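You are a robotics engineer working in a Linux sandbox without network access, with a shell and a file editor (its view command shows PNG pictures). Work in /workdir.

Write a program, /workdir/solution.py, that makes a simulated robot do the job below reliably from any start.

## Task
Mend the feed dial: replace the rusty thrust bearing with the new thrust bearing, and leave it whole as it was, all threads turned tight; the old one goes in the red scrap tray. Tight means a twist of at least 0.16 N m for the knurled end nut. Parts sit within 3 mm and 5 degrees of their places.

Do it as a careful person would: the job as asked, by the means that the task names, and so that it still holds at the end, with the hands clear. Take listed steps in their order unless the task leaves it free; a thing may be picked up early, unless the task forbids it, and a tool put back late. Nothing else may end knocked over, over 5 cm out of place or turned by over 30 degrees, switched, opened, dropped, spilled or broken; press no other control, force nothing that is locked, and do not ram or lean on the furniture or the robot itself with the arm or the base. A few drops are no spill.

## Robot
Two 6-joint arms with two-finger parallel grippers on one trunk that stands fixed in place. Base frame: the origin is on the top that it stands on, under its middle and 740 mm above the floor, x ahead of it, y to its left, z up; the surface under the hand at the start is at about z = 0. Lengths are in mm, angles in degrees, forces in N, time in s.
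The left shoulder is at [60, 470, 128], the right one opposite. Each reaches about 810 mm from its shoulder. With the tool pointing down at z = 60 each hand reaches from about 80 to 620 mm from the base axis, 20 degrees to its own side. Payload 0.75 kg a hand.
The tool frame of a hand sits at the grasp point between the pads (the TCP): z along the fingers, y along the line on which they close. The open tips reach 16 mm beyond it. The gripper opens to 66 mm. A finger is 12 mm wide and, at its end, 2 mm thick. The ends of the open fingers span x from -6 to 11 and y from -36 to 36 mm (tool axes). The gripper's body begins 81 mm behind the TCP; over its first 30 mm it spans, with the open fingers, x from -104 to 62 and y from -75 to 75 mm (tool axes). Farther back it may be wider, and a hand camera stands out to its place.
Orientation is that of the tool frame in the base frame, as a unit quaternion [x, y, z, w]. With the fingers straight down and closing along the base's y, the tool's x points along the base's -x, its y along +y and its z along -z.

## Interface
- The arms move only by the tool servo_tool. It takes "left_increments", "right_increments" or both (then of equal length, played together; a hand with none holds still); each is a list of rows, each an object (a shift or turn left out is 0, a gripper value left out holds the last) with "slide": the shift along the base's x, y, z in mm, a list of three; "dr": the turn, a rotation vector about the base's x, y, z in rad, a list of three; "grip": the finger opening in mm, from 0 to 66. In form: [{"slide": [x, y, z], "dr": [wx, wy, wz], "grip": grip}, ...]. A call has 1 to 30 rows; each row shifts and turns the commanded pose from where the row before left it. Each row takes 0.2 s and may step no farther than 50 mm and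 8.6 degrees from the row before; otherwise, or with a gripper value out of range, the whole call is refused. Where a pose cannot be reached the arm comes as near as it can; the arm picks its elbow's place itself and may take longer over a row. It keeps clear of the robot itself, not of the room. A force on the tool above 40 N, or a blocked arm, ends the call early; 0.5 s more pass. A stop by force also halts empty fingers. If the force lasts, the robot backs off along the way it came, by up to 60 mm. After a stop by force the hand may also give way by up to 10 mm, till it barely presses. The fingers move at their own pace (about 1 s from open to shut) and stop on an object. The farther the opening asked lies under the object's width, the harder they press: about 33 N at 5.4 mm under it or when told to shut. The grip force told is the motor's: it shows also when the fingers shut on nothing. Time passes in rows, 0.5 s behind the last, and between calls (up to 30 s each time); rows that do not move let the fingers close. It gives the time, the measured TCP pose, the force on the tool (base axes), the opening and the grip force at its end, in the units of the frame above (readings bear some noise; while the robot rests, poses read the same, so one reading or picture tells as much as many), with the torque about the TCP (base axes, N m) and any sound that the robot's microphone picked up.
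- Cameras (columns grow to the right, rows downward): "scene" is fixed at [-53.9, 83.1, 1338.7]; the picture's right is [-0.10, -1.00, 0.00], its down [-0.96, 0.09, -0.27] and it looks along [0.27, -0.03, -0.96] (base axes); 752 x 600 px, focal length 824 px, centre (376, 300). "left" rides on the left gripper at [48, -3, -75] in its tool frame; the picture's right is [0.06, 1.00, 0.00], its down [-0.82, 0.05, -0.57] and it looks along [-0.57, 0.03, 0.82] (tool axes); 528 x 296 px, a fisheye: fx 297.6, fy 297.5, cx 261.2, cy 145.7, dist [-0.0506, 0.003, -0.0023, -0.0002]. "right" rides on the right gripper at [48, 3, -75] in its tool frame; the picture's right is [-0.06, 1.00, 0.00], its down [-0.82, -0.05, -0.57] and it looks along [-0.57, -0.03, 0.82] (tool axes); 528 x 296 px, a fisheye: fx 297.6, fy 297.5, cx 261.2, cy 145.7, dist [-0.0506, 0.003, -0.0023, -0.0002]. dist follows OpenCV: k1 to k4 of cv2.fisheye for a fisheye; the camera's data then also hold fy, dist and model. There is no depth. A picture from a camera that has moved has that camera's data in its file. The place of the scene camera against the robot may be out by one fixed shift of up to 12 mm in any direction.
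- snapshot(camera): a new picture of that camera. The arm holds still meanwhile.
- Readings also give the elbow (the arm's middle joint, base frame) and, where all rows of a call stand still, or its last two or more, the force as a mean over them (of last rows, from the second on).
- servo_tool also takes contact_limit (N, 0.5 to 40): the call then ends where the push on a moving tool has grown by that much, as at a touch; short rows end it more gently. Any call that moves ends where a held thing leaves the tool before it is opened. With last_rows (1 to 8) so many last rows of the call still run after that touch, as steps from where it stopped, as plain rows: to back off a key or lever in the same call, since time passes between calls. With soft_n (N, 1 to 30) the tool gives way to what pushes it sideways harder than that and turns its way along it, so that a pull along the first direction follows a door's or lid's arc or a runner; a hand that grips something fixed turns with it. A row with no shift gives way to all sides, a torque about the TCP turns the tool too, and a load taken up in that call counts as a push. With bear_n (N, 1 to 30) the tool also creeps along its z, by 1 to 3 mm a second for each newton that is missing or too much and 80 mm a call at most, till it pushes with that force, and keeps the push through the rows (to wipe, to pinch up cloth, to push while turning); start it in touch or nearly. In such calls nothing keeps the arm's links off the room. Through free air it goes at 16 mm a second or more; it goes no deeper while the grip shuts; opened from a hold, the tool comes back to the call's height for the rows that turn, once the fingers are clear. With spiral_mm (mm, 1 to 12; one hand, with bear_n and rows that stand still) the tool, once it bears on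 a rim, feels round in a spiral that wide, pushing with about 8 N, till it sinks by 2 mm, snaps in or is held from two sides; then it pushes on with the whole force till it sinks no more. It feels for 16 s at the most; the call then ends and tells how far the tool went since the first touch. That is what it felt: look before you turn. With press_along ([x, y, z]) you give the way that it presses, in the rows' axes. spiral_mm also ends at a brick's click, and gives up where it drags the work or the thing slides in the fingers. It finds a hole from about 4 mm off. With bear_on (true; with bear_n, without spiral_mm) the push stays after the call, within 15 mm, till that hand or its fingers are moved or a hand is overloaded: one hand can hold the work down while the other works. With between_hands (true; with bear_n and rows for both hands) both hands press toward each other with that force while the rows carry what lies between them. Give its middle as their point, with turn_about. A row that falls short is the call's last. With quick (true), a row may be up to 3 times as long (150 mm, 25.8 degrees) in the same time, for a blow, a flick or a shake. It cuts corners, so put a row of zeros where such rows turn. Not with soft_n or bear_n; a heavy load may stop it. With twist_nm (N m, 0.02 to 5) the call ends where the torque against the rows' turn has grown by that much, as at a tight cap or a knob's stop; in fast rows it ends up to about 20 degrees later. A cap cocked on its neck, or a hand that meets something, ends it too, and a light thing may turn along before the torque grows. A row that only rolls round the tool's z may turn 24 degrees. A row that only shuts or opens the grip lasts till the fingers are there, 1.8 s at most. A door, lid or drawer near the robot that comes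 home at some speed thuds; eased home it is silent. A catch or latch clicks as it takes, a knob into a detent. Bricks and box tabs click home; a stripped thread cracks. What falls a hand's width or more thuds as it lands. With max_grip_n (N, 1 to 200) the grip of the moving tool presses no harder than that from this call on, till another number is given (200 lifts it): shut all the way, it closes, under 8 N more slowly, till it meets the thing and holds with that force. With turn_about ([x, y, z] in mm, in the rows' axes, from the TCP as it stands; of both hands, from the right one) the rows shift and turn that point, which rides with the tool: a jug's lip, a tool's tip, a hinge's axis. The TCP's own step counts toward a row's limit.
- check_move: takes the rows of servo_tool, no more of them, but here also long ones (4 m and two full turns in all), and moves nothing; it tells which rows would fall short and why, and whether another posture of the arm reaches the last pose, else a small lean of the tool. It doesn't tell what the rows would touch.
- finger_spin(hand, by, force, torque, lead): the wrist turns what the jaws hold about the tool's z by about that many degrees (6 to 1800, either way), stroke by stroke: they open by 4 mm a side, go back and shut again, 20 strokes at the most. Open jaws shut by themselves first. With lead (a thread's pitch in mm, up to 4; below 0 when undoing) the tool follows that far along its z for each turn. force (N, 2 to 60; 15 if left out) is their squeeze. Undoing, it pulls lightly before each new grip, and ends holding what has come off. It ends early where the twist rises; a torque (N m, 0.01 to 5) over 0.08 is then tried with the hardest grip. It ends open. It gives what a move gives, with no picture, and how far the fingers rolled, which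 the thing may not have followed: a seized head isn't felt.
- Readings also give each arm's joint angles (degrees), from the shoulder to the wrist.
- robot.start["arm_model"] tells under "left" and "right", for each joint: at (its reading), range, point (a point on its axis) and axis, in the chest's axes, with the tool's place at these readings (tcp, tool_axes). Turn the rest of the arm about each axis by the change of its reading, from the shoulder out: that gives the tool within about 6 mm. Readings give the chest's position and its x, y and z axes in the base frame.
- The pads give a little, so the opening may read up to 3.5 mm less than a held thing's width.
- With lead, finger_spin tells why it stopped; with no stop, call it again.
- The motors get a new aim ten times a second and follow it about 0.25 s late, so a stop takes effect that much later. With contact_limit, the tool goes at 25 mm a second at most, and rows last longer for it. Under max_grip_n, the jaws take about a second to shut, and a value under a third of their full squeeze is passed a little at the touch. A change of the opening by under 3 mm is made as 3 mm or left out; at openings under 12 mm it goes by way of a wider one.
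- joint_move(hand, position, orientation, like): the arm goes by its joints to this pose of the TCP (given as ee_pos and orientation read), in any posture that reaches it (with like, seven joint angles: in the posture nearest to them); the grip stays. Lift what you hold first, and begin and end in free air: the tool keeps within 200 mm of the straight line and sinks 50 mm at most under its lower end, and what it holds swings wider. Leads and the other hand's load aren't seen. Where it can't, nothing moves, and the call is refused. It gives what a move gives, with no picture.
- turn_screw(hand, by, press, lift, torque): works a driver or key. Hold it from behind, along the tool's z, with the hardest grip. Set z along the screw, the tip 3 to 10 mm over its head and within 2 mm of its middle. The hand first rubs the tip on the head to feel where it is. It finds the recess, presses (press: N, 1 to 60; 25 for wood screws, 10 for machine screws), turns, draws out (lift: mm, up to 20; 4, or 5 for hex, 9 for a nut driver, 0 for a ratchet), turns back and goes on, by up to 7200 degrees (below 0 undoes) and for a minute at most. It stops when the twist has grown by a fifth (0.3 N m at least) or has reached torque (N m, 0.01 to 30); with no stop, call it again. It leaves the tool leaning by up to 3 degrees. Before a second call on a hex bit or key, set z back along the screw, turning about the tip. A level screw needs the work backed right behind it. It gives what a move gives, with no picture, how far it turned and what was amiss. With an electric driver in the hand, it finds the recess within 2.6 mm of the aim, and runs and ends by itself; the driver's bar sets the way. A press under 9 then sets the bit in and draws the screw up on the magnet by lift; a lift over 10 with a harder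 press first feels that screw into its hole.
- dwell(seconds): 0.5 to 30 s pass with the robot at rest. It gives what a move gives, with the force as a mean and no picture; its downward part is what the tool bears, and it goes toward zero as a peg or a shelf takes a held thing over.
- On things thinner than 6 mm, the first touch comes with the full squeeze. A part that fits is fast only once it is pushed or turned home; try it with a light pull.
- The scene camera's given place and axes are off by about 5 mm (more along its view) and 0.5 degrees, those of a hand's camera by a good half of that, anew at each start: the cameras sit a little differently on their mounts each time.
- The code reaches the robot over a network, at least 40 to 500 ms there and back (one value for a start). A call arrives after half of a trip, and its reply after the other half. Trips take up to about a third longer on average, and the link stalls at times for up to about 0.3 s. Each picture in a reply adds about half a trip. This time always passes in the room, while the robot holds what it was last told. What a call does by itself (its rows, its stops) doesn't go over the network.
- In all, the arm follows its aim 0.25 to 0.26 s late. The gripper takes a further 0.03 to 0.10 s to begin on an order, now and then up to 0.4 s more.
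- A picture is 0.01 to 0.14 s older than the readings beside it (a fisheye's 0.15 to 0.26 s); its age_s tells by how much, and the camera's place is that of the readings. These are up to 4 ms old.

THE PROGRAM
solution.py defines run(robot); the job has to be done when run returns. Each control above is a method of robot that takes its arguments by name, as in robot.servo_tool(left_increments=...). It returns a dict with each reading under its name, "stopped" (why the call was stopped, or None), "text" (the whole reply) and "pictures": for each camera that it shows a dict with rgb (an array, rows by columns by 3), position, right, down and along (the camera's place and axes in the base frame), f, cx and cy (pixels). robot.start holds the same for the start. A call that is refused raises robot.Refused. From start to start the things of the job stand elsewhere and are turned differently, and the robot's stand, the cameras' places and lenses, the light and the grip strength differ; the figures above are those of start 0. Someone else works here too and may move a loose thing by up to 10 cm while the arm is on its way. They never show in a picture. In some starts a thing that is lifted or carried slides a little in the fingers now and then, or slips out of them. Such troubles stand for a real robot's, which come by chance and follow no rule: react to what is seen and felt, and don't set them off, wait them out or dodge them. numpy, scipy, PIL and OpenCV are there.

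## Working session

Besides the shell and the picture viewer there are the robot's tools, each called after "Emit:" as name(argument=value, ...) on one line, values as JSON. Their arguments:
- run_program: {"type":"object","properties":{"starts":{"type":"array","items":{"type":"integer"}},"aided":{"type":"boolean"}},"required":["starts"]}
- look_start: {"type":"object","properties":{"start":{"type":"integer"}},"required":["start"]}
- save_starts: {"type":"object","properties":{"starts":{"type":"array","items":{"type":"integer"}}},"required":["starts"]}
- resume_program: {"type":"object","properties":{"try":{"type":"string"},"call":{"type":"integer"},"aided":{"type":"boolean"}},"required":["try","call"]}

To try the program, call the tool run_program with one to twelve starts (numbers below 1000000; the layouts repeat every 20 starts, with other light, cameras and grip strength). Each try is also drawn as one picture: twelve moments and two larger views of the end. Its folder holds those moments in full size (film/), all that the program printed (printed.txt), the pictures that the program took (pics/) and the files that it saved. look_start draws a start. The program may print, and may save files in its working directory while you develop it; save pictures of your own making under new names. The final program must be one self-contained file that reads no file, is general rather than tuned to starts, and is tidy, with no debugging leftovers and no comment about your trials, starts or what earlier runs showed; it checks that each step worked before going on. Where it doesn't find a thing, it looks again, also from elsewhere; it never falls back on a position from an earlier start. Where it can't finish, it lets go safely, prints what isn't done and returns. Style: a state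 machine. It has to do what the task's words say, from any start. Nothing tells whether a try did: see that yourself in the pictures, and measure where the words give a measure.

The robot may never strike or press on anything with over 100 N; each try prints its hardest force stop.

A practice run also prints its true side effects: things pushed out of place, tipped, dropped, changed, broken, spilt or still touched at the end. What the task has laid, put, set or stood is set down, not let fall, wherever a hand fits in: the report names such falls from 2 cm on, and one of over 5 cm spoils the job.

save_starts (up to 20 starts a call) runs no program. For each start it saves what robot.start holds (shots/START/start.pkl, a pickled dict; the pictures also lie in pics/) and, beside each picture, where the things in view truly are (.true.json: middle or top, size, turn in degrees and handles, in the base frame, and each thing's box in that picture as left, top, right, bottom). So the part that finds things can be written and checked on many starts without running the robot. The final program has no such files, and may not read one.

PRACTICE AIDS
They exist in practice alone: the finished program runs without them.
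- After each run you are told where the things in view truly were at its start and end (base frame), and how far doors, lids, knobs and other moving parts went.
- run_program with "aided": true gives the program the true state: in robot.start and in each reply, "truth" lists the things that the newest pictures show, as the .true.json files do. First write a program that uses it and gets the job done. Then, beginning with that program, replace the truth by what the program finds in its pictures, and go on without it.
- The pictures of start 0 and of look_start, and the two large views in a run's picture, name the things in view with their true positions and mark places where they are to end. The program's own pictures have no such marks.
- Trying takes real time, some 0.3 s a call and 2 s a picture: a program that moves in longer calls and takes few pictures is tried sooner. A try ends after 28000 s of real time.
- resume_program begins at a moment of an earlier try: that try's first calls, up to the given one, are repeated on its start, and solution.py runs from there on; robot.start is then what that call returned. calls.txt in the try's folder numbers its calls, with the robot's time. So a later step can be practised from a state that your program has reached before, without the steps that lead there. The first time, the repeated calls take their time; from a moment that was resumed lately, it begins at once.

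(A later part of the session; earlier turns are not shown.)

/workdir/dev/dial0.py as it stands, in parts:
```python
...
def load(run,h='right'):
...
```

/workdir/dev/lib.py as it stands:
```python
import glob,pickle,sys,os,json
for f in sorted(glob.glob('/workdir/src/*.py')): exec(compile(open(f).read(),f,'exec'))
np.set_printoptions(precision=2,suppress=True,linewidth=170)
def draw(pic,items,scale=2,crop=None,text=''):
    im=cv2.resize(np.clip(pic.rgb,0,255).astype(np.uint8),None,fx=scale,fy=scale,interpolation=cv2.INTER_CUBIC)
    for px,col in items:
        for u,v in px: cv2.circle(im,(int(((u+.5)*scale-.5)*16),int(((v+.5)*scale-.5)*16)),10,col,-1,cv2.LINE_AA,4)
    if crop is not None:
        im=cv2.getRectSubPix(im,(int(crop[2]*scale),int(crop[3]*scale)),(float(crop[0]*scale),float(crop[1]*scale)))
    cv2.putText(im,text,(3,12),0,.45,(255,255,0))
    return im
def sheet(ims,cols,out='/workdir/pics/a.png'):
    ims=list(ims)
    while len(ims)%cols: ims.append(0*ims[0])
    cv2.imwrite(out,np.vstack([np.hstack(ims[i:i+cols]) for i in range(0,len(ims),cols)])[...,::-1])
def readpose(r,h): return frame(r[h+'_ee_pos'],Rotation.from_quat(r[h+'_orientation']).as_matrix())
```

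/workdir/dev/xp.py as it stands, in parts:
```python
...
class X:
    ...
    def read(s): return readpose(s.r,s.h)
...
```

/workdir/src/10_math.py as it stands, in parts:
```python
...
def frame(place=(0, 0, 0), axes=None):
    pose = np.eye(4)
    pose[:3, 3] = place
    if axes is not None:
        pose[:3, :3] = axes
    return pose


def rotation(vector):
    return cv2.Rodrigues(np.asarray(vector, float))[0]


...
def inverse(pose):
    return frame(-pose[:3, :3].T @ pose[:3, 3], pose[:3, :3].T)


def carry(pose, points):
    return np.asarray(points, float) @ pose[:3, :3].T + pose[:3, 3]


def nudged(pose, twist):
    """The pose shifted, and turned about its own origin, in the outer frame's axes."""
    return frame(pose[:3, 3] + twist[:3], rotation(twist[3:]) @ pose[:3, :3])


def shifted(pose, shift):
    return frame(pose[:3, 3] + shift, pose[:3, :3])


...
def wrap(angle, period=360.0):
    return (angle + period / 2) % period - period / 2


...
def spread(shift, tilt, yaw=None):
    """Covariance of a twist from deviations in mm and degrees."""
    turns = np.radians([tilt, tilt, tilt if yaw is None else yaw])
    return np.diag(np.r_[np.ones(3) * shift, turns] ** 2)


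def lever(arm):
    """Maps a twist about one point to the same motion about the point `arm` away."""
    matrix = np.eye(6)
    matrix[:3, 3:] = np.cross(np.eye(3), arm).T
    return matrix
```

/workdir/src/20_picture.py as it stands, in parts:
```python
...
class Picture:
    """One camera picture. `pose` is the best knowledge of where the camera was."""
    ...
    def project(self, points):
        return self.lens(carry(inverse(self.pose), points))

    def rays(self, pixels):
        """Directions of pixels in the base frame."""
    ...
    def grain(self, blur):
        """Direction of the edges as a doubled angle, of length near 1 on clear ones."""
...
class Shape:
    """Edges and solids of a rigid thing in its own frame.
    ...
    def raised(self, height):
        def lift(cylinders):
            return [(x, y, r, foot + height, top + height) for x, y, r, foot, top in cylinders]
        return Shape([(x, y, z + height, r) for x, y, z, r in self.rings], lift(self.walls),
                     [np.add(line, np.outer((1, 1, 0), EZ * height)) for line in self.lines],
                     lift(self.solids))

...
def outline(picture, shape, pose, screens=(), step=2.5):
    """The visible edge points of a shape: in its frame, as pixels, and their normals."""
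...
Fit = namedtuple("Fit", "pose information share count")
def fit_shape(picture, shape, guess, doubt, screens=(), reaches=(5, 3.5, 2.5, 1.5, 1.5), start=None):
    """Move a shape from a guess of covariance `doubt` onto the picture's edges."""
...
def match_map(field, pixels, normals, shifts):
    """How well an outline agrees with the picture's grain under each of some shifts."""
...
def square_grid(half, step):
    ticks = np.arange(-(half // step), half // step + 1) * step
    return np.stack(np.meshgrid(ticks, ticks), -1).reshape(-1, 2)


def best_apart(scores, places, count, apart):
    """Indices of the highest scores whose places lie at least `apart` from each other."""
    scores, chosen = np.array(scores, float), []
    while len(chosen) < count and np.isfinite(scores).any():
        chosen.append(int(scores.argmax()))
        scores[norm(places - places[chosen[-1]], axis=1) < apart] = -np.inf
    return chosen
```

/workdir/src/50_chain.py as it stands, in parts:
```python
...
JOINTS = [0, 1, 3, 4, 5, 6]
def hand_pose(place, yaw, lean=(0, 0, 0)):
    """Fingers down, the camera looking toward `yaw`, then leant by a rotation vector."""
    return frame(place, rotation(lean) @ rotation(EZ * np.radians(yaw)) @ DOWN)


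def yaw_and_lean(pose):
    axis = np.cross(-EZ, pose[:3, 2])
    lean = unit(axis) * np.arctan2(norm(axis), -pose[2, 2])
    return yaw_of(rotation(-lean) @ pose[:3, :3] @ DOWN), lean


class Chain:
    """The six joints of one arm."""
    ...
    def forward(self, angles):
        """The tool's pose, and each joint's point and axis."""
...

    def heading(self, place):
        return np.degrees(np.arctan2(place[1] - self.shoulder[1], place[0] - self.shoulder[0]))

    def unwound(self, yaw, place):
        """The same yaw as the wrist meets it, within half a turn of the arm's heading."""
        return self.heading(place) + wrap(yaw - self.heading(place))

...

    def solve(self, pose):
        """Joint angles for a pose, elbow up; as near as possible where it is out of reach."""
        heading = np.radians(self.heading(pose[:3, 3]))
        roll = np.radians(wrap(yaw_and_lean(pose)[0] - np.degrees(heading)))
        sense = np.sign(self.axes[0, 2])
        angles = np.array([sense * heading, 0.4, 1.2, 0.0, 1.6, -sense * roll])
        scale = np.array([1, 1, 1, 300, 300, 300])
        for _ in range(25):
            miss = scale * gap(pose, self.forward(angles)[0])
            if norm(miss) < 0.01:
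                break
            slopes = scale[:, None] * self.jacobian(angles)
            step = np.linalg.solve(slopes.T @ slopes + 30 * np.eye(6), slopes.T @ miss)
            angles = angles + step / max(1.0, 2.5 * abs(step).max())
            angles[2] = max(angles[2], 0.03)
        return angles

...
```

```bash
cd /workdir && cat > src/30_shapes.py <<'E'


# ---------------------------------------------------------------------------
# Shapes: the gripper's fingers, the dial and its parts
# ---------------------------------------------------------------------------
CORNERS = np.array([(1, 1), (1, -1), (-1, -1), (-1, 1)])
HEXAGON = np.c_[np.cos(np.arange(6) * np.pi / 3), np.sin(np.arange(6) * np.pi / 3)]


def finger_edges(width):
    """The three straight edges that each finger shows its camera, in the tool frame."""
    edges = np.array([[(6.8, 0.0, 15.9), (-0.8, 0.0, 15.9)],
                      [(-2.4, 0.15, 14.1), (-13.2, 3.1, -16.4)],
                      [(8.45, 3.25, 13.8), (11.9, 10.05, -2.9)]]) + (0, width / 2, 0)
    return Shape(lines=[(*edge, np.zeros(3)) for edge in (*edges, *(edges * (1, -1, 1)))])


def finger_hulls(width):
    hull = np.array([(8, 0, 16), (-1.8, 0, 16), (8, 2.4, 16), (-14.5, 3.4, -20), (12.4, 11, -5),
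                     (-25.5, 5, -55), (17.5, 25, -30), (20.5, 70, -50), (-25.5, 70, -62)]) + (0, width / 2, 0)
    return hull, hull * (1, -1, 1)


def polygon(corners, height, facing=0):
    """A level, convex outline; its sides show from without (1), within (-1) or anywhere (0)."""
    corners = np.c_[corners, np.full(len(corners), height)]
    lines = []
    for start, end in zip(corners, np.roll(corners, 1, axis=0)):
        outward = np.cross(end - start, EZ)
        lines.append((start, end, facing * outward * np.sign(outward @ (start - corners.mean(0)))))
    return lines


def disc(radius, height, bore, bevel=0.4):
    return Shape(rings=[(0, 0, 0, radius - bevel), (0, 0, height, radius - bevel), (0, 0, height, bore)],
                 walls=[(0, 0, radius, 1, height - 1)], solids=[(0, 0, radius - 0.5, 0, height - 0.3)])


def bolt(place):
    return polygon(place + 7.5 * HEXAGON, 18.2, -1) + polygon(place + 6.7 * HEXAGON, 12, 1)


BASE = Shape(
    lines=(polygon(CORNERS * (44.2, 60), 12.3, -1) + polygon(CORNERS * (43.9, 58.3), 10.8, 1)
           + polygon(CORNERS * (44.6, 58.9), 0, 1) + [line for at in CORNERS * (32, 47) for line in bolt(at)]),
    walls=[(0, 0, 22.6, 22, 54), (0, 0, 29.7, 63, 69)], rings=[(0, 0, 70, 29.8)],
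    solids=[(0, 0, 21.5, 12, 62), (0, 0, 29.3, 62, 70)])
BEARING = disc(17, 12, 6.5)
DRUM = disc(27.8, 22, 6.5, 0.05)
RING = disc(18.75, 12, 6.5)
CRANK = Shape(
    rings=[(0, 0, 18.7, 14.5), (0, 35, 18.4, 8), (0, -50, 54, 4)],
    walls=[(0, 0, 15, 1, 18), (0, 35, 12, 7, 14), (0, -50, 7.1, 38, 48), (0, -50, 9, 5, 12)],
    solids=[(0, 0, 14.3, 0, 18.5), (0, 35, 11.7, 4, 15), (0, 35, 8.5, 15, 18.2), (0, -50, 8.7, 3, 15),
            (0, -50, 5.5, 15, 32), (0, -50, 6.8, 32, 52)] + [(0, y, 5.5, 4, 15) for y in range(-42, 25, 6)])
NUT = Shape(rings=[(0, 0, 18, 13.35), (0, 0, 18, 4.3), (0, 0, 5, 13.5)], walls=[(0, 0, 13.9, 6, 17)],
            solids=[(0, 0, 9, 0, 5), (0, 0, 13.3, 5, 17.8)])
E
cat >> src/20_picture.py <<'E'


def seek_shape(picture, shape, guess, doubt, screens=(), tries=4):
    """Like fit_shape, but first looks for the outline all over the range of the doubt."""
    points, pixels, normals = outline(picture, shape, guess, screens)
    if len(points) < 8:
        return Fit(guess, np.zeros((6, 6)), 0.0, 0)
    middle, eye = carry(guess, points.mean(0)), picture.pose[:3, 3]
    arm = lever(middle - guess[:3, 3])[:3]
    sway = np.sqrt(np.linalg.eigvalsh(arm @ doubt @ arm.T)[-1]) * picture.focal[0] / norm(middle - eye)
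    shifts = square_grid(np.clip(2.5 * sway, 4, 60), 2)
    scores = match_map(picture.grain(2), pixels, normals, shifts)
    fits = []
    for index in best_apart(scores, shifts, tries, 4):
        here, there = picture.rays(picture.project(middle) + np.outer((0, 1), shifts[index]))
        pull = doubt @ arm.T
        gain = pull @ np.linalg.inv(arm @ pull + 1e4 * np.outer(here, here) + 1e-3 * np.eye(3))
        start = nudged(guess, gain @ ((there - here) * norm(middle - eye)))
        for reaches in ((8, 6, 4, 3, 2, 1.5, 1.5), (4, 3, 2, 1.5, 1.5))[sway < 6:]:
            fits.append(fit_shape(picture, shape, guess, doubt, screens, reaches, start))
    return max(fits, key=lambda fit: fit.share)
E
python3 - <<'E'
import re
p='/workdir/src/20_picture.py'; s=open(p).read()
s=s.replace("""    return chosen


def seek_shape""","""    return chosen


def seek_shape""")
open(p,'w').write(s)
p='/workdir/src/50_chain.py'; s=open(p).read()
s=s.replace('''    def solve(self, pose):
        """Joint angles for a pose, elbow up; as near as possible where it is out of reach."""
        heading = np.radians(self.heading(pose[:3, 3]))
        roll = np.radians(wrap(yaw_and_lean(pose)[0] - np.degrees(heading)))
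        sense = np.sign(self.axes[0, 2])
        angles = np.array([sense * heading, 0.4, 1.2, 0.0, 1.6, -sense * roll])
''','''    def solve(self, pose, angles=None):
        """Joint angles for a pose, elbow up; as near as possible where it is out of reach."""
        if angles is None:
            heading = np.radians(self.heading(pose[:3, 3]))
            roll = np.radians(wrap(yaw_and_lean(pose)[0] - np.degrees(heading)))
            sense = np.sign(self.axes[0, 2])
            angles = np.array([sense * heading, 0.4, 1.2, 0.0, 1.6, -sense * roll])
''')
s=s.replace('''            slopes = scale[:, None] * self.jacobian(angles)''','''            slopes = scale[:, None] * self.jacobian(angles)''')
s=s.replace('''    def heading(self, place):''','''    def weight_torques(self, angles):
        """The torque (N m) that the arm's own weight puts on each joint, roughly."""
        tool, points, axes = self.forward(angles)
        masses = [(1, (points[1] + points[2]) / 2), (2, (points[2] + points[4]) / 2),
                  (5, points[4] + 60 * tool[:3, 2] - 15 * tool[:3, 0])]
        return 0.01 * sum((np.cross(axes, place - points) @ -EZ) * (np.arange(6) <= last) for last, place in masses)

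    def heading(self, place):''')
open(p,'w').write(s)
E
cat > src/55_errors.py <<'E'


class Errors:
    """A Kalman filter for the gap between the pose that an arm reads and its true pose.

    Its state: six joint offsets, the give of each joint under weight, a shift of the
    arm's foot, and a small twist of the fingers against the wrist.
    """

    def __init__(self, chain):
        self.chain = chain
        self.state = np.zeros(21)
        deviations = np.r_[np.radians([1, 1.2, 1.5, 3, 3, 3]), np.radians([0, 0.15, 0.2, 0.5, 0.5, 0]),
                           6, 6, 5, 0.4, 0.4, 0.5, np.radians([0.25, 0.25, 0.25])]
        self.doubt = np.diag(deviations ** 2)

    def _bent(self, angles):
        return angles + self.state[:6] + self.state[6:12] * self.chain.weight_torques(angles)

    def true_pose(self, angles):
        tool = self.chain.forward(self._bent(angles))[0]
        return shifted(tool, self.state[12:15]) @ nudged(np.eye(4), self.state[15:])

    def angles_for(self, pose, near=None):
        """The joint readings at which the tool truly has this pose."""
        bent = self.chain.solve(shifted(pose @ inverse(nudged(np.eye(4), self.state[15:])), -self.state[12:15]), near)
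        angles = bent - self.state[:6]
        return angles - self.state[6:12] * self.chain.weight_torques(angles)

    def slopes(self, angles):
        jacobian, axes = self.chain.jacobian(self._bent(angles)), self.true_pose(angles)[:3, :3]
        return np.hstack([jacobian, jacobian * self.chain.weight_torques(angles),
                          np.eye(6)[:, :3], np.kron(np.eye(2), axes)])

    def pose_doubt(self, angles):
        slopes = self.slopes(angles)
        return slopes @ self.doubt @ slopes.T

    def learn(self, angles, seen, information):
        """Take in a sight of the tool's true pose."""
        slopes = self.slopes(angles)
        noise = np.linalg.inv(information + 1e-6 * np.eye(6)) + spread(0.3, 0.1)
        gain = self.doubt @ slopes.T @ np.linalg.inv(slopes @ self.doubt @ slopes.T + noise)
        self.state = self.state + gain @ gap(seen, self.true_pose(angles))
        self.doubt = self.doubt - gain @ slopes @ self.doubt
E
cat > src/60_arm.py <<'E'


class Arm:
    """One arm with its hand and camera. All poses given to it and by it are true poses."""

    FRICTION = np.radians([0.08, 0.7, 0.45, 0.15, 0.25, 0.1])

    def __init__(self, robot, side):
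        self.robot, self.side = robot, side
        start = robot.start
        chest = frame(start["chest position"], Rotation.from_matrix(np.transpose(start["chest axes"])).as_matrix())
        self.chain = Chain(start["arm_model"][side], chest)
        self.errors = Errors(self.chain)
        self.sense = np.zeros(6)
        self.take(start)
        picture = Picture(start["pictures"][side])
        self.told_mount = self.mount = inverse(self.read) @ picture.told
        self.calibrate(picture)

    def take(self, reply):
        self.reply = reply
        self.read = frame(reply[f"{self.side}_ee_pos"],
                          Rotation.from_quat(reply[f"{self.side}_orientation"]).as_matrix())
        self.angles = self.chain.solve(self.read, np.radians(reply[f"{self.side}_joint angles"])[JOINTS])
        self.width = reply[f"{self.side}_width"]
        self.force = np.array(reply[f"{self.side}_force"])
        return reply

    def call(self, control, **settings):
        return self.take(getattr(self.robot, control)(hand=self.side, **settings))

    def play(self, rows, **settings):
        return self.take(self.robot.servo_tool(**{f"{self.side}_increments": rows}, **settings))

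    @property
    def pose(self):
        return self.errors.true_pose(self.angles)

    def calibrate(self, picture):
        """Find how the camera sits on the hand from where it sees the open fingers."""
        picture.pose, fingers = self.told_mount, finger_edges(self.width)
        fit = seek_shape(picture, fingers, np.eye(4), spread(2.2, 0.25))
        self.mount = inverse(fit.pose) @ self.told_mount
        return fit.share

    def look(self):
        picture = Picture(self.robot.snapshot(camera=self.side)["pictures"][self.side])
        self.angles = self.chain.solve(picture.told @ inverse(self.told_mount), self.angles)
        picture.pose = self.pose @ self.mount
        for hull in finger_hulls(self.width):
            points = hull[:, None, None] + np.linspace(0, 1, 6)[:, None] * (hull[:, None] - hull[:, None, None])
            pixels = picture.project(carry(self.pose, points.reshape(-1, 3)))
            cv2.fillConvexPoly(picture.hidden, cv2.convexHull(np.rint(pixels).astype(np.int32)), 1)
        picture.hidden = cv2.dilate(picture.hidden, np.ones((5, 5), np.uint8))
        return picture

    def path(self, goals, step):
        """Joint readings along straight lines through the goals."""
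        path, pose = [self.angles], self.pose
        for goal in goals:
            ends = []
            for end in (pose, goal):
                yaw, lean = yaw_and_lean(end)
                ends.append(np.r_[end[:3, 3], self.chain.unwound(yaw, end[:3, 3]), lean])
            way = ends[1] - ends[0]
            count = int(np.ceil(max(1, norm(way[:3]) / step, (abs(way[3]) + np.degrees(norm(way[4:]))) / 7.5)))
            for at in np.linspace(*ends, count + 1)[1:]:
                path.append(self.errors.angles_for(hand_pose(at[:3], at[3], at[4:]), path[-1]))
            pose = goal
        return np.array(path)

    def rows(self, path):
        """Rows along a path; where a joint turns back, they first take up its friction."""
        rows, lead, pose = [], np.zeros(6), self.chain.forward(path[0])[0]
        for before, after in zip(path, path[1:]):
            sense = np.where(abs(after - before) > np.radians(0.06), np.sign(after - before), self.sense)
            lead, self.sense = lead + (sense - self.sense) * self.FRICTION, sense
            twist = gap(self.chain.forward(after + lead)[0], pose)
            count = int(np.ceil(max(1, norm(twist[:3]) / 48, np.degrees(norm(twist[3:])) / 8.4)))
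            rows += [{"slide": (twist[:3] / count).tolist(), "dr": (twist[3:] / count).tolist()}] * count
            pose = nudged(pose, twist)
        return rows

    def move(self, *goals, step=30, grip=None, **settings):
        """Go through the goals; False if the robot ended the move early."""
        rows = self.rows(self.path(goals, step))
        if grip is not None:
            rows = [dict(row, grip=grip) for row in rows]
        for first in range(0, len(rows), 30):
            reply = self.play(rows[first:first + 30], **settings)
            if reply["stopped"] or "out of reach" in reply["text"]:
                self.sense = np.zeros(6)
                return False
        return True

    def settle(self, goal, within=0.6, tries=8):
        """Correct what the soft joints fall short by."""
        for _ in range(tries):
            miss = gap(goal, self.pose)
            if max(norm(miss[:2]), abs(miss[2]) / 2, np.degrees(norm(miss[3:])) * 0.8) < within:
                return True
            self.move(goal)
        return False

    def grip(self, width, force=200):
        self.play([{"grip": width}], max_grip_n=force)
E
cat > dev/kit.py <<'E'
import sys; sys.path.insert(0,'/workdir/dev')
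from lib import *
D=lambda g:np.r_[g[:3],np.degrees(g[3:])]
class Rec:
    """robot proxy that logs every call"""
    def __init__(s,robot): s.r=robot; s.start=robot.start; s.Refused=robot.Refused; s.log=[]
    def __getattr__(s,n):
        f=getattr(s.r,n)
        def g(**k):
            r=f(**k); s.log.append((n,k,r)); return r
        return g
def notes(r): return [t for t in r['text'].split('\n') if not t.startswith(('left_','right_','chest','clock')) and 'allow a turn' not in t]
def show(a,tag,goal=None):
    r=a.reply;h=a.side
    print(f"#{len(a.robot.log)}",tag,'t',r['clock'],'at',a.pose[:3,3],'' if goal is None else D(gap(a.pose,goal)),'F',r[h+'_force'],'T',r[h+'_wrist_torque'],'w',r[h+'_width'],r[h+'_finger_force'],r['stopped'] or '',notes(r) or '')
def sight(a,p,shape,dial,screens=(),learn=True):
    tool=a.pose; Lv=lever(dial[:3,3]-tool[:3,3]); Dd=Lv@(a.errors.pose_doubt(a.angles)+spread(.8,.3))@Lv.T
    f=seek_shape(p,shape,dial,Dd,screens); true=dial@inverse(f.pose)@tool
    print('  sight share %.2f n %d'%(f.share,f.count),D(gap(true,tool)))
    if f.share>.45:
        if learn: a.errors.learn(a.angles,true,Lv.T@f.information@Lv)
        p.pose=true@a.mount
    return f
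def truth(r,name): return [t for t in r['truth'] if name in t['name'] and 'centre' in t][0]
def view(dial,d,yaw,z,tilt=0):
    u=rotation(EZ*np.radians(yaw))@EX
    return hand_pose(dial[:3,3]-u*d+[0,0,z],yaw,np.radians(tilt)*np.cross(u,EZ))
E
cat > solution.py <<'E'
import sys; sys.path.insert(0,'/workdir/dev')
from kit import *
def run(robot):
    robot=Rec(robot); a=Arm(robot,'right'); l=Arm(robot,'left'); pics=[]
    dial=frame(np.array(truth(robot.start,'end nut')['centre'])*[1,1,0]); at=lambda z,yaw:hand_pose(dial[:3,3]+EZ*z,yaw)
    whole=BASE+BEARING.raised(70)+DRUM.raised(82)+RING.raised(104)+CRANK.raised(116)+NUT.raised(135)
    def look(tag):
        p=a.look(); pics.append((tag,p,a.pose,a.width)); return p
    try:
        for d,yaw,z in ((80,0,210),(70,45,205),(70,90,205),(60,135,205),(45,60,200)):
            a.move(view(dial,d,yaw,z)); show(a,'view',view(dial,d,yaw,z)); sight(a,look('v'),whole,dial)
        a.move(at(195,90),grip=40); n=len(robot.log); print(a.settle(at(195,90))); show(a,'hover %d'%(len(robot.log)-n),at(195,90))
        sight(a,look('hover'),whole,dial)
        a.move(at(175,90),step=8); show(a,'down',at(175,90)); a.settle(at(175,90)); show(a,'settled',at(175,90))
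        a.move(at(158,90),step=5); show(a,'down',at(158,90)); a.settle(at(158,90)); show(a,'settled',at(158,90))
        sight(a,look('at nut'),whole,dial,learn=False)
        pickle.dump((a.errors.state,a.errors.doubt,a.mount,a.told_mount),open('state.pkl','wb'))
        a.grip(0,20); show(a,'shut',at(158,90)); look('shut')
        for k in range(3):
            r=a.call('finger_spin',by=-360,force=20,lead=-1.25,torque=.5); show(a,'spin',at(158,90)); look('spun')
            print([ (t['centre'],t['yaw'],t['tilt']) for t in robot.log[-1][2]['truth'] if 'nut' in t['name']])
    finally:
        pickle.dump((pics,dial,robot.log),open('log.pkl','wb'))
E
python3 - <<'E'
import sys; sys.path.insert(0,'/workdir/dev')
from kit import *
import time
class R: pass
for s in (0,4,7):
    r=R(); r.start=pickle.load(open(f'/workdir/shots/{s}/start.pkl','rb'))
    for h in ('right','left'):
        t=time.time(); a=Arm(r,h); print(D(gap(a.mount,a.told_mount)),a.calibrate(Picture(r.start['pictures'][h])),time.time()-t)
    t=time.time(); print(len(a.rows(a.path([hand_pose((300,0,200),90)],30))),time.time()-t)
E
```

```text
Traceback (most recent call last):
  File "<stdin>", line 8, in <module>
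  File "/workdir/src/60_arm.py", line 18, in __init__
    self.calibrate(picture)
    ~~~~~~~~~~~~~~^^^^^^^^^
  File "/workdir/src/60_arm.py", line 42, in calibrate
    fit = seek_shape(picture, fingers, np.eye(4), spread(2.2, 0.25))
  File "/workdir/src/20_picture.py", line 226, in seek_shape
    for reaches in ((8, 6, 4, 3, 2, 1.5, 1.5), (4, 3, 2, 1.5, 1.5))[sway < 6:]:
                   ~~~~~~~~~~~~~~~~~~~~~~~~~~~~~~~~~~~~~~~~~~~~~~~~^^^^^^^^^^^
TypeError: slice indices must be integers or None or have an __index__ method
```

```bash
cd /workdir && python3 - <<'E'
p='/workdir/src/20_picture.py'; s=open(p).read()
s=s.replace("""        for reaches in ((8, 6, 4, 3, 2, 1.5, 1.5), (4, 3, 2, 1.5, 1.5))[sway < 6:]:
            fits.append(fit_shape(picture, shape, guess, doubt, screens, reaches, start))
""","""        fits.append(fit_shape(picture, shape, guess, doubt, screens, (4, 3, 2, 1.5, 1.5), start))
        if sway > 8:
            fits.append(fit_shape(picture, shape, guess, doubt, screens, (8, 6, 4, 3, 2, 1.5, 1.5), start))
""")
open(p,'w').write(s)
E
python3 - <<'E'
import sys; sys.path.insert(0,'/workdir/dev')
from kit import *
import time
class R: pass
for s in (0,4,7):
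    r=R(); r.start=pickle.load(open(f'/workdir/shots/{s}/start.pkl','rb'))
    for h in ('right','left'):
        t=time.time(); a=Arm(r,h); print(D(gap(a.mount,a.told_mount)),a.calibrate(Picture(r.start['pictures'][h])),time.time()-t)
    t=time.time(); print(len(a.rows(a.path([hand_pose((300,0,200),90)],30))),time.time()-t)
E
```

```text
[-3.01  0.46 -0.62 -0.04  0.08  0.24] 0.9657247066497803 0.09491825103759766
[-0.24  1.7  -0.28 -0.09  0.05 -0.1 ] 0.9384117722511292 0.09149551391601562
13 0.01431727409362793
[-0.98 -0.16  0.54  0.1  -0.05 -0.09] 0.9920141696929932 0.09044361114501953
[-2.26  0.06  1.75 -0.27 -0.06  0.48] 0.7904787063598633 0.0914461612701416
17 0.01941823959350586
[-2.63  0.03 -2.7   0.    0.05  0.29] 0.9827314615249634 0.08830118179321289
[ 1.01 -0.62  0.31 -0.05 -0.03 -0.19] 0.9925840497016907 0.0884866714477539
13 0.01413869857788086
```

Emit:
run_program(starts=[4], aided=true)

```text
start 4: the program ran to its end; ended at 259 s after 36 calls; force stops 0; side effects: none; picture: runs/007_start4/film.png
truly, at the start (base frame, mm): new thrust bearing middle [109.0, 45.0, 6.0], turned 63.0 degrees; graduated drum middle [320.0, -80.0, 93.0], turned -90.0 degrees; black lock ring middle [320.0, -80.0, 110.0], turned -90.0 degrees; ball crank middle [320.0, -86.0, 143.0], turned -90.0 degrees; knurled end nut middle [320.0, -80.0, 144.0], turned -90.0 degrees; rusty thrust bearing middle [320.0, -80.0, 76.0], turned -90.0 degrees; red scrap tray top [341.0, 100.0, 4.0], turned 80.0 degrees; green countersink middle [259.0, 453.0, 30.0], turned -90.0 degrees; yellow center drill middle [261.0, 509.0, 30.0], turned -90.0 degrees; bronze reducing sleeve middle [388.0, 453.0, 30.0], turned -90.0 degrees; red bar stop middle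 [259.0, 397.0, 30.0], turned -90.0 degrees; bronze reducing sleeve middle [388.0, 509.0, 30.0], turned -90.0 degrees; bronze reducing sleeve middle [388.0, 397.0, 30.0], turned -90.0 degrees; tooling board middle [305.0, 425.0, 15.0], turned -90.0 degrees; blue twist drill middle [250.0, 341.0, 30.0], turned -90.0 degrees; bronze reducing sleeve middle [388.0, 341.0, 30.0], turned -90.0 degrees
truly, at the end (base frame, mm): new thrust bearing middle [109.0, 45.0, 6.0], turned 63.0 degrees; graduated drum middle [320.0, -80.0, 93.0], turned -90.0 degrees; black lock ring middle [320.0, -80.0, 110.0], turned -90.0 degrees; ball crank middle [316.0, -84.0, 143.0], turned -138.0 degrees; knurled end nut middle [320.0, -80.0, 145.0], turned 73.0 degrees; rusty thrust bearing middle [320.0, -80.0, 76.0], turned -90.0 degrees; red scrap tray top [341.0, 100.0, 4.0], turned 80.0 degrees; red scrap tray middle [341.0, 100.0, 13.0], turned -100.0 degrees; feed dial leaflet middle [598.0, -126.0, 133.0], turned -89.0 degrees; green countersink middle [259.0, 453.0, 30.0], turned -90.0 degrees; yellow center drill middle [261.0, 509.0, 30.0], turned -90.0 degrees; bronze reducing sleeve middle [388.0, 453.0, 30.0], turned -90.0 degrees; red bar stop middle [259.0, 397.0, 30.0], turned -90.0 degrees; bronze reducing sleeve middle [388.0, 509.0, 30.0], turned -90.0 degrees; bronze reducing sleeve middle [388.0, 397.0, 30.0], turned -90.0 degrees; tooling board middle [305.0, 425.0, 15.0], turned -90.0 degrees
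 1.1, 4.2] T [-0.26, 0.13, 0.04] w 66.0 0.0  
  sight share 0.78 n 622 [ 3.03 -7.6  -1.5  -1.05  2.85  2.15]
#3 view t 5.4 at [ 270.2  -130.    206.32] [-0.3  -0.5   1.32  0.19  0.31 -0.01] F [6.8, 12.2, 3.2] T [-0.1, 0.17, 0.0] w 66.0 0.0  
  sight share 0.77 n 635 [-0.55  0.02  0.25  0.01  0.13 -0.01]
#5 view t 8.5 at [ 319.03 -150.21  203.56] [-0.97 -0.21 -1.44 -0.11  1.42 -0.29] F [-7.3, -8.6, -5.6] T [0.18, -0.27, 0.01] w 66.0 0.0  
  sight share 0.81 n 588 [ 0.67  0.61 -0.15  0.19  0.56 -0.05]
#7 view t 11.6 at [ 364.48 -122.23  205.21] [ 2.05  0.2   0.21  0.1   0.67 -0.22] F [-8.9, -10.5, -5.1] T [0.2, -0.27, -0.02] w 66.0 0.0  
  sight share 0.71 n 622 [-0.03 -0.31  1.17 -0.12 -0.22  0.09]
#9 view t 15.5 at [ 299.05 -118.67  200.18] [ 1.55  0.3   0.18 -1.28 -0.07  0.12] F [8.6, 13.1, 4.2] T [-0.31, 0.18, -0.01] w 66.0 0.1  
  sight share 0.72 n 602 [ 0.03 -0.02 -0.04 -0.13  0.11  0.11]
True
#15 hover 4 t 22.7 at [320.09 -80.32 196.  ] [ 0.09 -0.32  1.    0.18 -0.04  0.09] F [8.3, 13.2, 2.4] T [-0.06, 0.14, 0.0] w 40.0 0.2  
  sight share 0.77 n 455 [ 0.31  0.06 -0.38 -0.21  0.28  0.17]
#17 down t 24.9 at [320.11 -81.99 170.12] [ 0.11 -1.99 -4.88 -0.39 -0.11 -0.  ] F [1.2, 1.4, 2.8] T [-0.01, -0.04, 0.02] w 40.0 0.1  
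#25 settled t 33.9 at [320.63 -79.97 171.62] [ 0.63  0.03 -3.38  0.1   0.03 -0.15] F [3.5, 5.2, 4.0] T [-0.3, 0.08, 0.06] w 40.0 0.1  
#26 down t 35.4 at [320.55 -79.9  161.92] [ 0.55  0.1   3.92  0.1   0.03 -0.05] F [0.8, 1.5, 3.7] T [-0.3, 0.11, 0.0] w 40.0 0.1  
#27 settled t 36.6 at [320.16 -80.24 157.4 ] [ 0.16 -0.24 -0.6  -0.08 -0.13 -0.09] F [0.7, 0.3, 4.5] T [-0.21, 0.24, 0.0] w 40.0 0.0  
  sight share 0.73 n 504 [ 0.06 -0.08 -0.03 -0.09  0.1   0.04]
#29 shut t 39.2 at [320.17 -79.94 156.13] [ 0.17  0.06 -1.87 -0.15 -0.05 -0.01] F [-0.6, 0.5, 4.9] T [-0.08, -0.01, 0.04] w 27.3 19.4  
#31 spin t 102.8 at [321.53 -78.72 159.61] [  1.53   1.28   1.61  -0.92  -0.22 118.43] F [-1.8, -2.0, -1.4] T [0.2, -0.12, -0.02] w 64.0 0.1  ['fingers rolled: -261.0', 'strokes: 6']
[([320.0, -80.0, 144.0], 154.0, 0)]
#33 spin t 180.3 at [321.11 -78.3  163.3 ] [  1.11   1.7    5.3   -1.03  -0.42 142.07] F [-2.3, -3.5, -2.4] T [0.29, -0.11, 0.01] w 65.5 0.1  ['fingers rolled: -181.0', 'strokes: 3']
[([320.0, -80.0, 145.0], -24.0, 0)]
#35 spin t 258.0 at [322.14 -78.14 168.14] [  2.14   1.86  10.14  -1.51  -0.26 124.43] F [-0.5, -1.5, -0.3] T [0.15, -0.06, 0.0] w 65.6 0.0  ['fingers rolled: -101.0', 'strokes: 4']
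[([320.0, -80.0, 145.0], 73.0, 0)]
```

```bash
cd /workdir && cat runs/007_start4/calls.txt | tail -12 && python3 - <<'E'
import sys; sys.path.insert(0,'/workdir/dev')
from kit import *
pics,dial,log=pickle.load(open('runs/007_start4/log.pkl','rb'))
sheet([draw(p,[],1,None,t) for t,p,_,_ in pics[-6:]],2)
for n,k,r in log[-8:]:
    if n!='snapshot': print(n,k,r['right_joint angles']); print([ (t['name'][:9],t['centre'],t['yaw']) for t in r.get('truth',[]) if 'centre' in t and t['centre'][2]>70])
    else: print([ (t['name'][:9],t['centre'],t['yaw']) for t in r.get('truth',[]) if 'centre' in t and t['centre'][2]>70])
print(log[-2][2]['text'])
E
```

```text
25 33.9 s servo_tool
26 35.4 s servo_tool
27 36.6 s servo_tool
28 37.1 s snapshot
29 39.2 s servo_tool
30 39.5 s snapshot
31 102.8 s finger_spin
32 103.2 s snapshot
33 180.3 s finger_spin
34 180.6 s snapshot
35 258.0 s finger_spin
36 258.4 s snapshot
servo_tool {'right_increments': [{'grip': 0}], 'max_grip_n': 20} [58.2, 21.7, 0.0, 73.6, -2.7, 82.2, -29.6]
[('graduated', [320.0, -80.0, 93.0], -90.0), ('black loc', [320.0, -80.0, 110.0], -90.0), ('ball cran', [320.0, -86.0, 143.0], -90.0), ('knurled e', [320.0, -80.0, 144.0], -90.0), ('rusty thr', [320.0, -80.0, 76.0], -90.0), ('feed dial', [598.0, -126.0, 133.0], -89.0)]
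[('graduated', [320.0, -80.0, 93.0], -90.0), ('black loc', [320.0, -80.0, 110.0], -90.0), ('ball cran', [320.0, -86.0, 143.0], -90.0), ('knurled e', [320.0, -80.0, 144.0], -90.0), ('rusty thr', [320.0, -80.0, 76.0], -90.0), ('feed dial', [598.0, -126.0, 133.0], -89.0)]
finger_spin {'hand': 'right', 'by': -360, 'force': 20, 'lead': -1.25, 'torque': 0.5} [58.1, 21.6, 0.0, 73.2, -2.8, 82.3, -148.1]
[('graduated', [320.0, -80.0, 93.0], -90.0), ('black loc', [320.0, -80.0, 110.0], -90.0), ('ball cran', [316.0, -84.0, 143.0], -130.0), ('knurled e', [320.0, -80.0, 144.0], 154.0), ('rusty thr', [320.0, -80.0, 76.0], -90.0), ('feed dial', [598.0, -126.0, 133.0], -89.0)]
[('graduated', [320.0, -80.0, 93.0], -90.0), ('black loc', [320.0, -80.0, 110.0], -90.0), ('ball cran', [316.0, -84.0, 143.0], -130.0), ('knurled e', [320.0, -80.0, 144.0], 154.0), ('rusty thr', [320.0, -80.0, 76.0], -90.0), ('feed dial', [598.0, -126.0, 133.0], -89.0)]
finger_spin {'hand': 'right', 'by': -360, 'force': 20, 'lead': -1.25, 'torque': 0.5} [58.1, 21.4, 0.0, 72.6, -2.6, 82.7, -171.8]
[('graduated', [320.0, -80.0, 93.0], -90.0), ('black loc', [320.0, -80.0, 110.0], -90.0), ('ball cran', [316.0, -84.0, 143.0], -138.0), ('knurled e', [320.0, -80.0, 145.0], -24.0), ('rusty thr', [320.0, -80.0, 76.0], -90.0), ('feed dial', [598.0, -126.0, 133.0], -89.0)]
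[('graduated', [320.0, -80.0, 93.0], -90.0), ('black loc', [320.0, -80.0, 110.0], -90.0), ('ball cran', [316.0, -84.0, 143.0], -138.0), ('knurled e', [320.0, -80.0, 145.0], -24.0), ('rusty thr', [320.0, -80.0, 76.0], -90.0), ('feed dial', [598.0, -126.0, 133.0], -89.0)]
finger_spin {'hand': 'right', 'by': -360, 'force': 20, 'lead': -1.25, 'torque': 0.5} [58.3, 21.6, 0.0, 71.4, -3.3, 84.0, -153.9]
[('graduated', [320.0, -80.0, 93.0], -90.0), ('black loc', [320.0, -80.0, 110.0], -90.0), ('ball cran', [316.0, -84.0, 143.0], -138.0), ('knurled e', [320.0, -80.0, 145.0], 73.0), ('rusty thr', [320.0, -80.0, 76.0], -90.0), ('feed dial', [598.0, -126.0, 133.0], -89.0)]
[('graduated', [320.0, -80.0, 93.0], -90.0), ('black loc', [320.0, -80.0, 110.0], -90.0), ('ball cran', [316.0, -84.0, 143.0], -138.0), ('knurled e', [320.0, -80.0, 145.0], 73.0), ('rusty thr', [320.0, -80.0, 76.0], -90.0), ('feed dial', [598.0, -126.0, 133.0], -89.0)]
clock: 258.0
left_ee_pos: [300.5, 469.3, 324.1]
left_orientation: [0.0, 1.0, 0.001, -0.006]
left_force: [-0.5, -1.1, 0.2]
left_mean force: [-0.23, -0.56, 0.6]
left_wrist_torque: [0.11, 0.05, 0.02]
left_width: 66.0
left_finger_force: 0.1
left_joint angles: [0.2, -19.1, 0.0, 91.1, -0.1, 108.8, 0.1]
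left_elbow: [17.9, 470.2, 431.2]
right_ee_pos: [319.4, -71.0, 169.7]
right_orientation: [0.959, 0.279, 0.038, 0.003]
right_force: [-0.5, -1.5, -0.3]
right_mean force: [-0.67, -0.77, -0.79]
right_wrist_torque: [0.15, -0.06, 0.0]
right_width: 65.6
right_finger_force: 0.0
right_joint angles: [58.3, 21.6, 0.0, 71.4, -3.3, 84.0, -153.9]
right_elbow: [147.0, -329.0, 384.8]
chest position: [0.0, 0.0, 127.9]
chest axes: [[1.0, 0.0, 0.0], [0.0, 1.0, 0.0], [0.0, 0.0, 1.0]]
fingers rolled: -101.0
strokes: 4
```

View /workdir/pics/a.png

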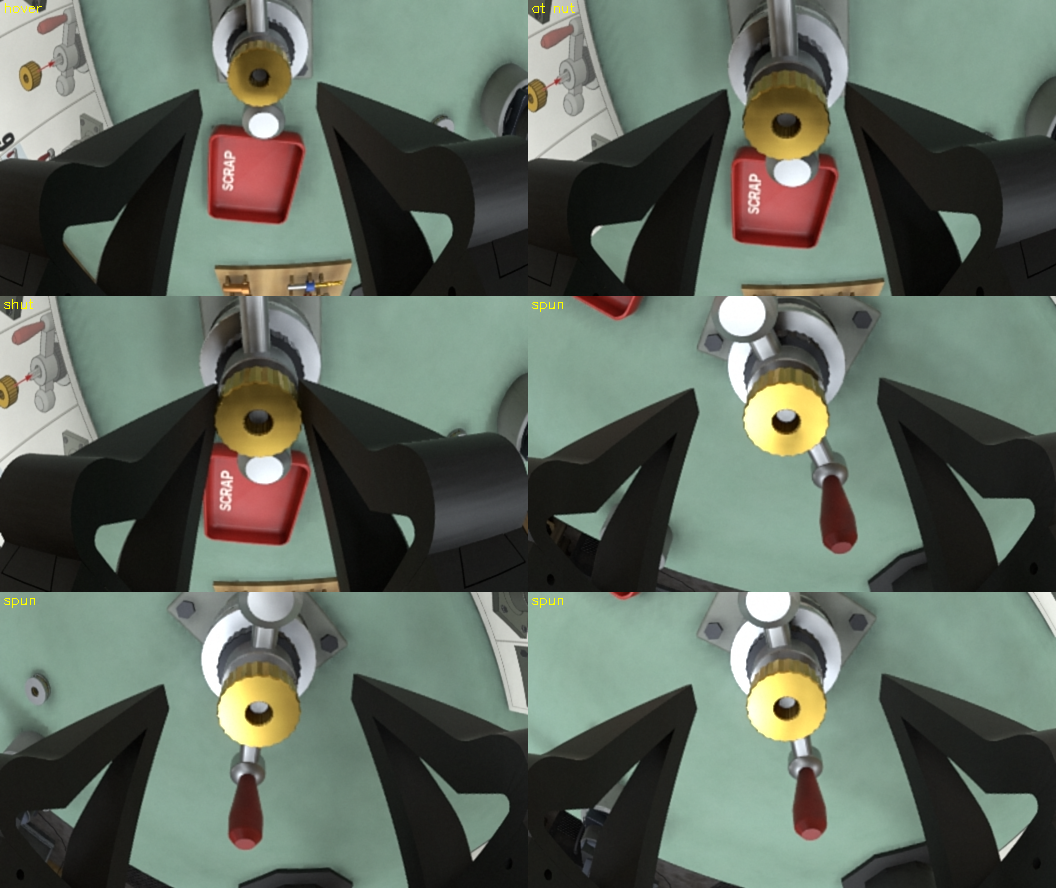

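```bash
cd /workdir && python3 - <<'E'
import sys; sys.path.insert(0,'/workdir/dev')
from kit import *
pics,dial,log=pickle.load(open('runs/007_start4/log.pkl','rb'))
st=pickle.load(open('shots/4/start.pkl','rb')); ch=Chain(st['arm_model']['right'],frame((0,0,128)))
cmd=readpose(st,'right'); q0=None
for i,(n,k,r) in enumerate(log[:29]):
    if n!='servo_tool': continue
    for row in k['right_increments']: cmd=nudged(cmd,np.r_[row.get('slide',[0,0,0]),row.get('dr',[0,0,0])])
    q=np.degrees(ch.solve(readpose(r,'right'))); qc=np.degrees(ch.solve(cmd))
    if q0 is not None: print(i+1,len(k['right_increments']),'dcmd',qc-qc0,'dq',q-q0,'lead',qc-q)
    q0,qc0=q,qc
E
```

```text
3 7 dcmd [ -5.21  -7.91   9.12  -2.47  -5.23 -48.12] dq [ -5.38  -6.62   9.15  -1.65  -5.11 -48.13] lead [ 0.2  -0.73  0.2  -0.73 -0.45  0.19]
5 7 dcmd [ -7.75   3.71  -3.76   0.51   0.72 -52.79] dq [ -7.67   2.86  -3.31   0.55   1.26 -52.4 ] lead [ 0.12  0.12 -0.26 -0.76 -0.99 -0.21]
7 7 dcmd [ -1.73   8.99 -13.33  -0.7    2.63 -46.72] dq [ -1.89   9.68 -14.45  -0.85   3.73 -46.92] lead [ 0.28 -0.57  0.86 -0.62 -2.09 -0.01]
9 11 dcmd [ 8.16 -7.61 11.08 -1.6  -1.87 83.15] dq [ 7.67 -6.91 11.27 -1.18 -3.22 82.34] lead [ 0.78 -1.26  0.67 -1.04 -0.75  0.8 ]
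11 5 dcmd [ -0.26   9.77 -12.08   1.75   1.99 -30.25] dq [  0.1    8.37 -11.     1.65   2.14 -29.44] lead [ 0.41  0.14 -0.41 -0.94 -0.9  -0.01]
12 1 dcmd [ 0.02  0.15 -0.57 -1.28 -0.75 -0.32] dq [-0.03  0.49 -1.25 -1.05 -0.16 -0.38] lead [ 0.46 -0.2   0.26 -1.17 -1.48  0.05]
13 1 dcmd [ 0.06 -1.73  1.52  0.37 -0.05  0.27] dq [ 0.08 -0.17  0.85 -0.03 -0.31  0.02] lead [ 0.44 -1.75  0.94 -0.77 -1.22  0.3 ]
14 1 dcmd [-0.03 -0.14 -1.14  0.1   0.76  0.03] dq [-0.02 -0.06 -0.51  0.25  0.62  0.04] lead [ 0.42 -1.83  0.31 -0.92 -1.08  0.29]
15 1 dcmd [-0.01 -0.14  1.24 -0.44 -0.88 -0.  ] dq [-0.07 -0.28  0.38 -0.08 -0.44 -0.14] lead [ 0.48 -1.69  1.17 -1.28 -1.52  0.44]
17 3 dcmd [ 0.11  1.52  3.77 -0.15 -3.66  0.37] dq [ 0.07 -0.02  4.92 -0.4  -4.56  0.22] lead [ 0.52 -0.15  0.02 -1.03 -0.61  0.58]
18 1 dcmd [ 0.01  0.11 -2.    0.6   1.22 -0.03] dq [-0.01  0.02 -1.29  0.42  1.04 -0.  ] lead [ 0.54 -0.07 -0.7  -0.85 -0.43  0.56]
19 1 dcmd [ 0.02  0.06  1.12 -0.41 -0.82  0.  ] dq [-0.    0.06  0.47  0.08 -0.66  0.02] lead [ 0.55 -0.06 -0.05 -1.34 -0.59  0.54]
20 1 dcmd [ 0.02  0.02 -1.18 -0.2   0.84 -0.04] dq [ 0.03  0.08 -1.2  -0.45  1.24  0.08] lead [ 0.54 -0.12 -0.02 -1.09 -0.98  0.41]
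21 1 dcmd [-0.01 -0.07  1.83  0.56 -1.39 -0.28] dq [-0.01  0.08  1.74  0.09 -1.49 -0.18] lead [ 0.54 -0.27  0.07 -0.62 -0.89  0.32]
22 1 dcmd [ 0.01 -1.52 -1.72  0.14  1.09  0.28] dq [ 0.08 -0.07 -1.86  0.42  1.23 -0.01] lead [ 0.47 -1.72  0.21 -0.9  -1.03  0.6 ]
23 1 dcmd [-0.24 -0.13  2.02 -0.55 -1.14  0.09] dq [-0.   -0.39  1.35 -0.23 -0.9   0.29] lead [ 0.23 -1.46  0.87 -1.22 -1.27  0.4 ]
24 1 dcmd [-0.09  1.68 -1.13 -0.    0.73 -0.43] dq [-0.    0.37 -0.54 -0.18  0.81 -0.34] lead [ 0.14 -0.15  0.29 -1.04 -1.35  0.3 ]
25 1 dcmd [-0.07 -0.04  1.12  0.45 -1.02  0.35] dq [-0.18  0.01  0.79  0.25 -1.22  0.18] lead [ 0.24 -0.21  0.61 -0.83 -1.15  0.48]
26 3 dcmd [ 0.1   0.18  2.33 -0.09 -2.44  0.01] dq [ 0.02  0.13  1.66 -0.01 -1.79 -0.07] lead [ 0.33 -0.15  1.28 -0.91 -1.81  0.56]
27 1 dcmd [ 0.24  0.05  0.67 -0.38 -0.65  0.06] dq [ 0.12  0.02  0.83 -0.23 -0.79  0.18] lead [ 0.45 -0.12  1.12 -1.07 -1.67  0.44]
29 1 dcmd [0. 0. 0. 0. 0. 0.] dq [ 0.01  0.16 -0.    0.03 -0.05 -0.08] lead [ 0.45 -0.28  1.12 -1.1  -1.62  0.52]
```

```bash
cd /workdir && python3 - <<'E'
p='/workdir/src/60_arm.py'; s=open(p).read()
s=s.replace("[0.08, 0.7, 0.45, 0.15, 0.25, 0.1]","[0.06, 0.65, 0.25, 0.1, 0.15, 0.08]")
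s=s.replace("""            self.move(goal)
        return False
""","""            self.move(nudged(self.pose, 0.4 * miss), nudged(self.pose, 0.8 * miss))
        return False

    def roll(self, degrees, step=20.0, advance=0.0, **settings):
        \"\"\"Turn the wrist's last joint alone, clockwise seen from above; gives the degrees made.\"\"\"
        count, before = int(np.ceil(abs(degrees) / step)), self.angles[5]
        axis = self.read[:3, 2]
        row = {"dr": (axis * np.radians(degrees / count)).tolist(), "slide": (axis * advance / count).tolist()}
        self.play([row] * count, **settings)
        self.sense[5] = 0
        return np.degrees(self.angles[5] - before)
""")
open(p,'w').write(s)
E
cat >> dev/kit.py <<'E'
def keep(name,*objs):
    st=[{k:v for k,v in o.__dict__.items() if k!='robot'} for o in objs]
    pickle.dump(st,open(name+'.pkl','wb'))
def revive(robot,path):
    out=[]
    for d in pickle.load(open(path,'rb')):
        a=Arm.__new__(Arm); a.__dict__.update(d); a.robot=robot
        if a.side+'_ee_pos' in robot.start: a.take(robot.start)
        out.append(a)
    return out
def parts(r,*names): return [(t['name'][:9],t['centre'],t['yaw'],t['tilt']) for t in r.get('truth',[]) if 'centre' in t and any(n in t['name'] for n in names)]
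E
cat > solution.py <<'E'
import sys; sys.path.insert(0,'/workdir/dev')
from kit import *
def run(robot):
    robot=Rec(robot); real=robot.start; robot.start=pickle.load(open('/workdir/shots/4/start.pkl','rb')); a=Arm(robot,'right'); pics=[]
    a.errors.state,a.errors.doubt,a.mount,a.told_mount=pickle.load(open('/workdir/runs/007_start4/state.pkl','rb')); a.take(real)
    dial=frame((320,-80,0)); at=lambda z,yaw:hand_pose(dial[:3,3]+EZ*z,yaw)
    def look(tag):
        p=a.look(); pics.append((tag,p,a.pose,a.width)); print('   ',parts(robot.log[-1][2],'nut','crank')); return p
    try:
        z=157.5
        for k in range(5):
            a.grip(35); yaw=yaw_and_lean(a.pose)[0]; j6=np.degrees(a.angles[5])
            print(a.roll(120-j6)); yaw=yaw_and_lean(a.pose)[0]; show(a,'back',at(z,yaw)); a.settle(at(z,yaw)); show(a,'settled',at(z,yaw))
            a.grip(0); show(a,'shut',at(z,yaw))
            print(a.roll(-15,step=5)); show(a,'15',at(z,yaw))
            print(a.roll(-225,step=15,advance=-.8)); yaw=yaw_and_lean(a.pose)[0]; show(a,'turned',at(z,yaw)); look('turned'); z+=.7
        keep('arm',a)
    finally:
        pickle.dump((pics,dial,robot.log),open('log.pkl','wb'))
E
```

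```text
(no output)
```

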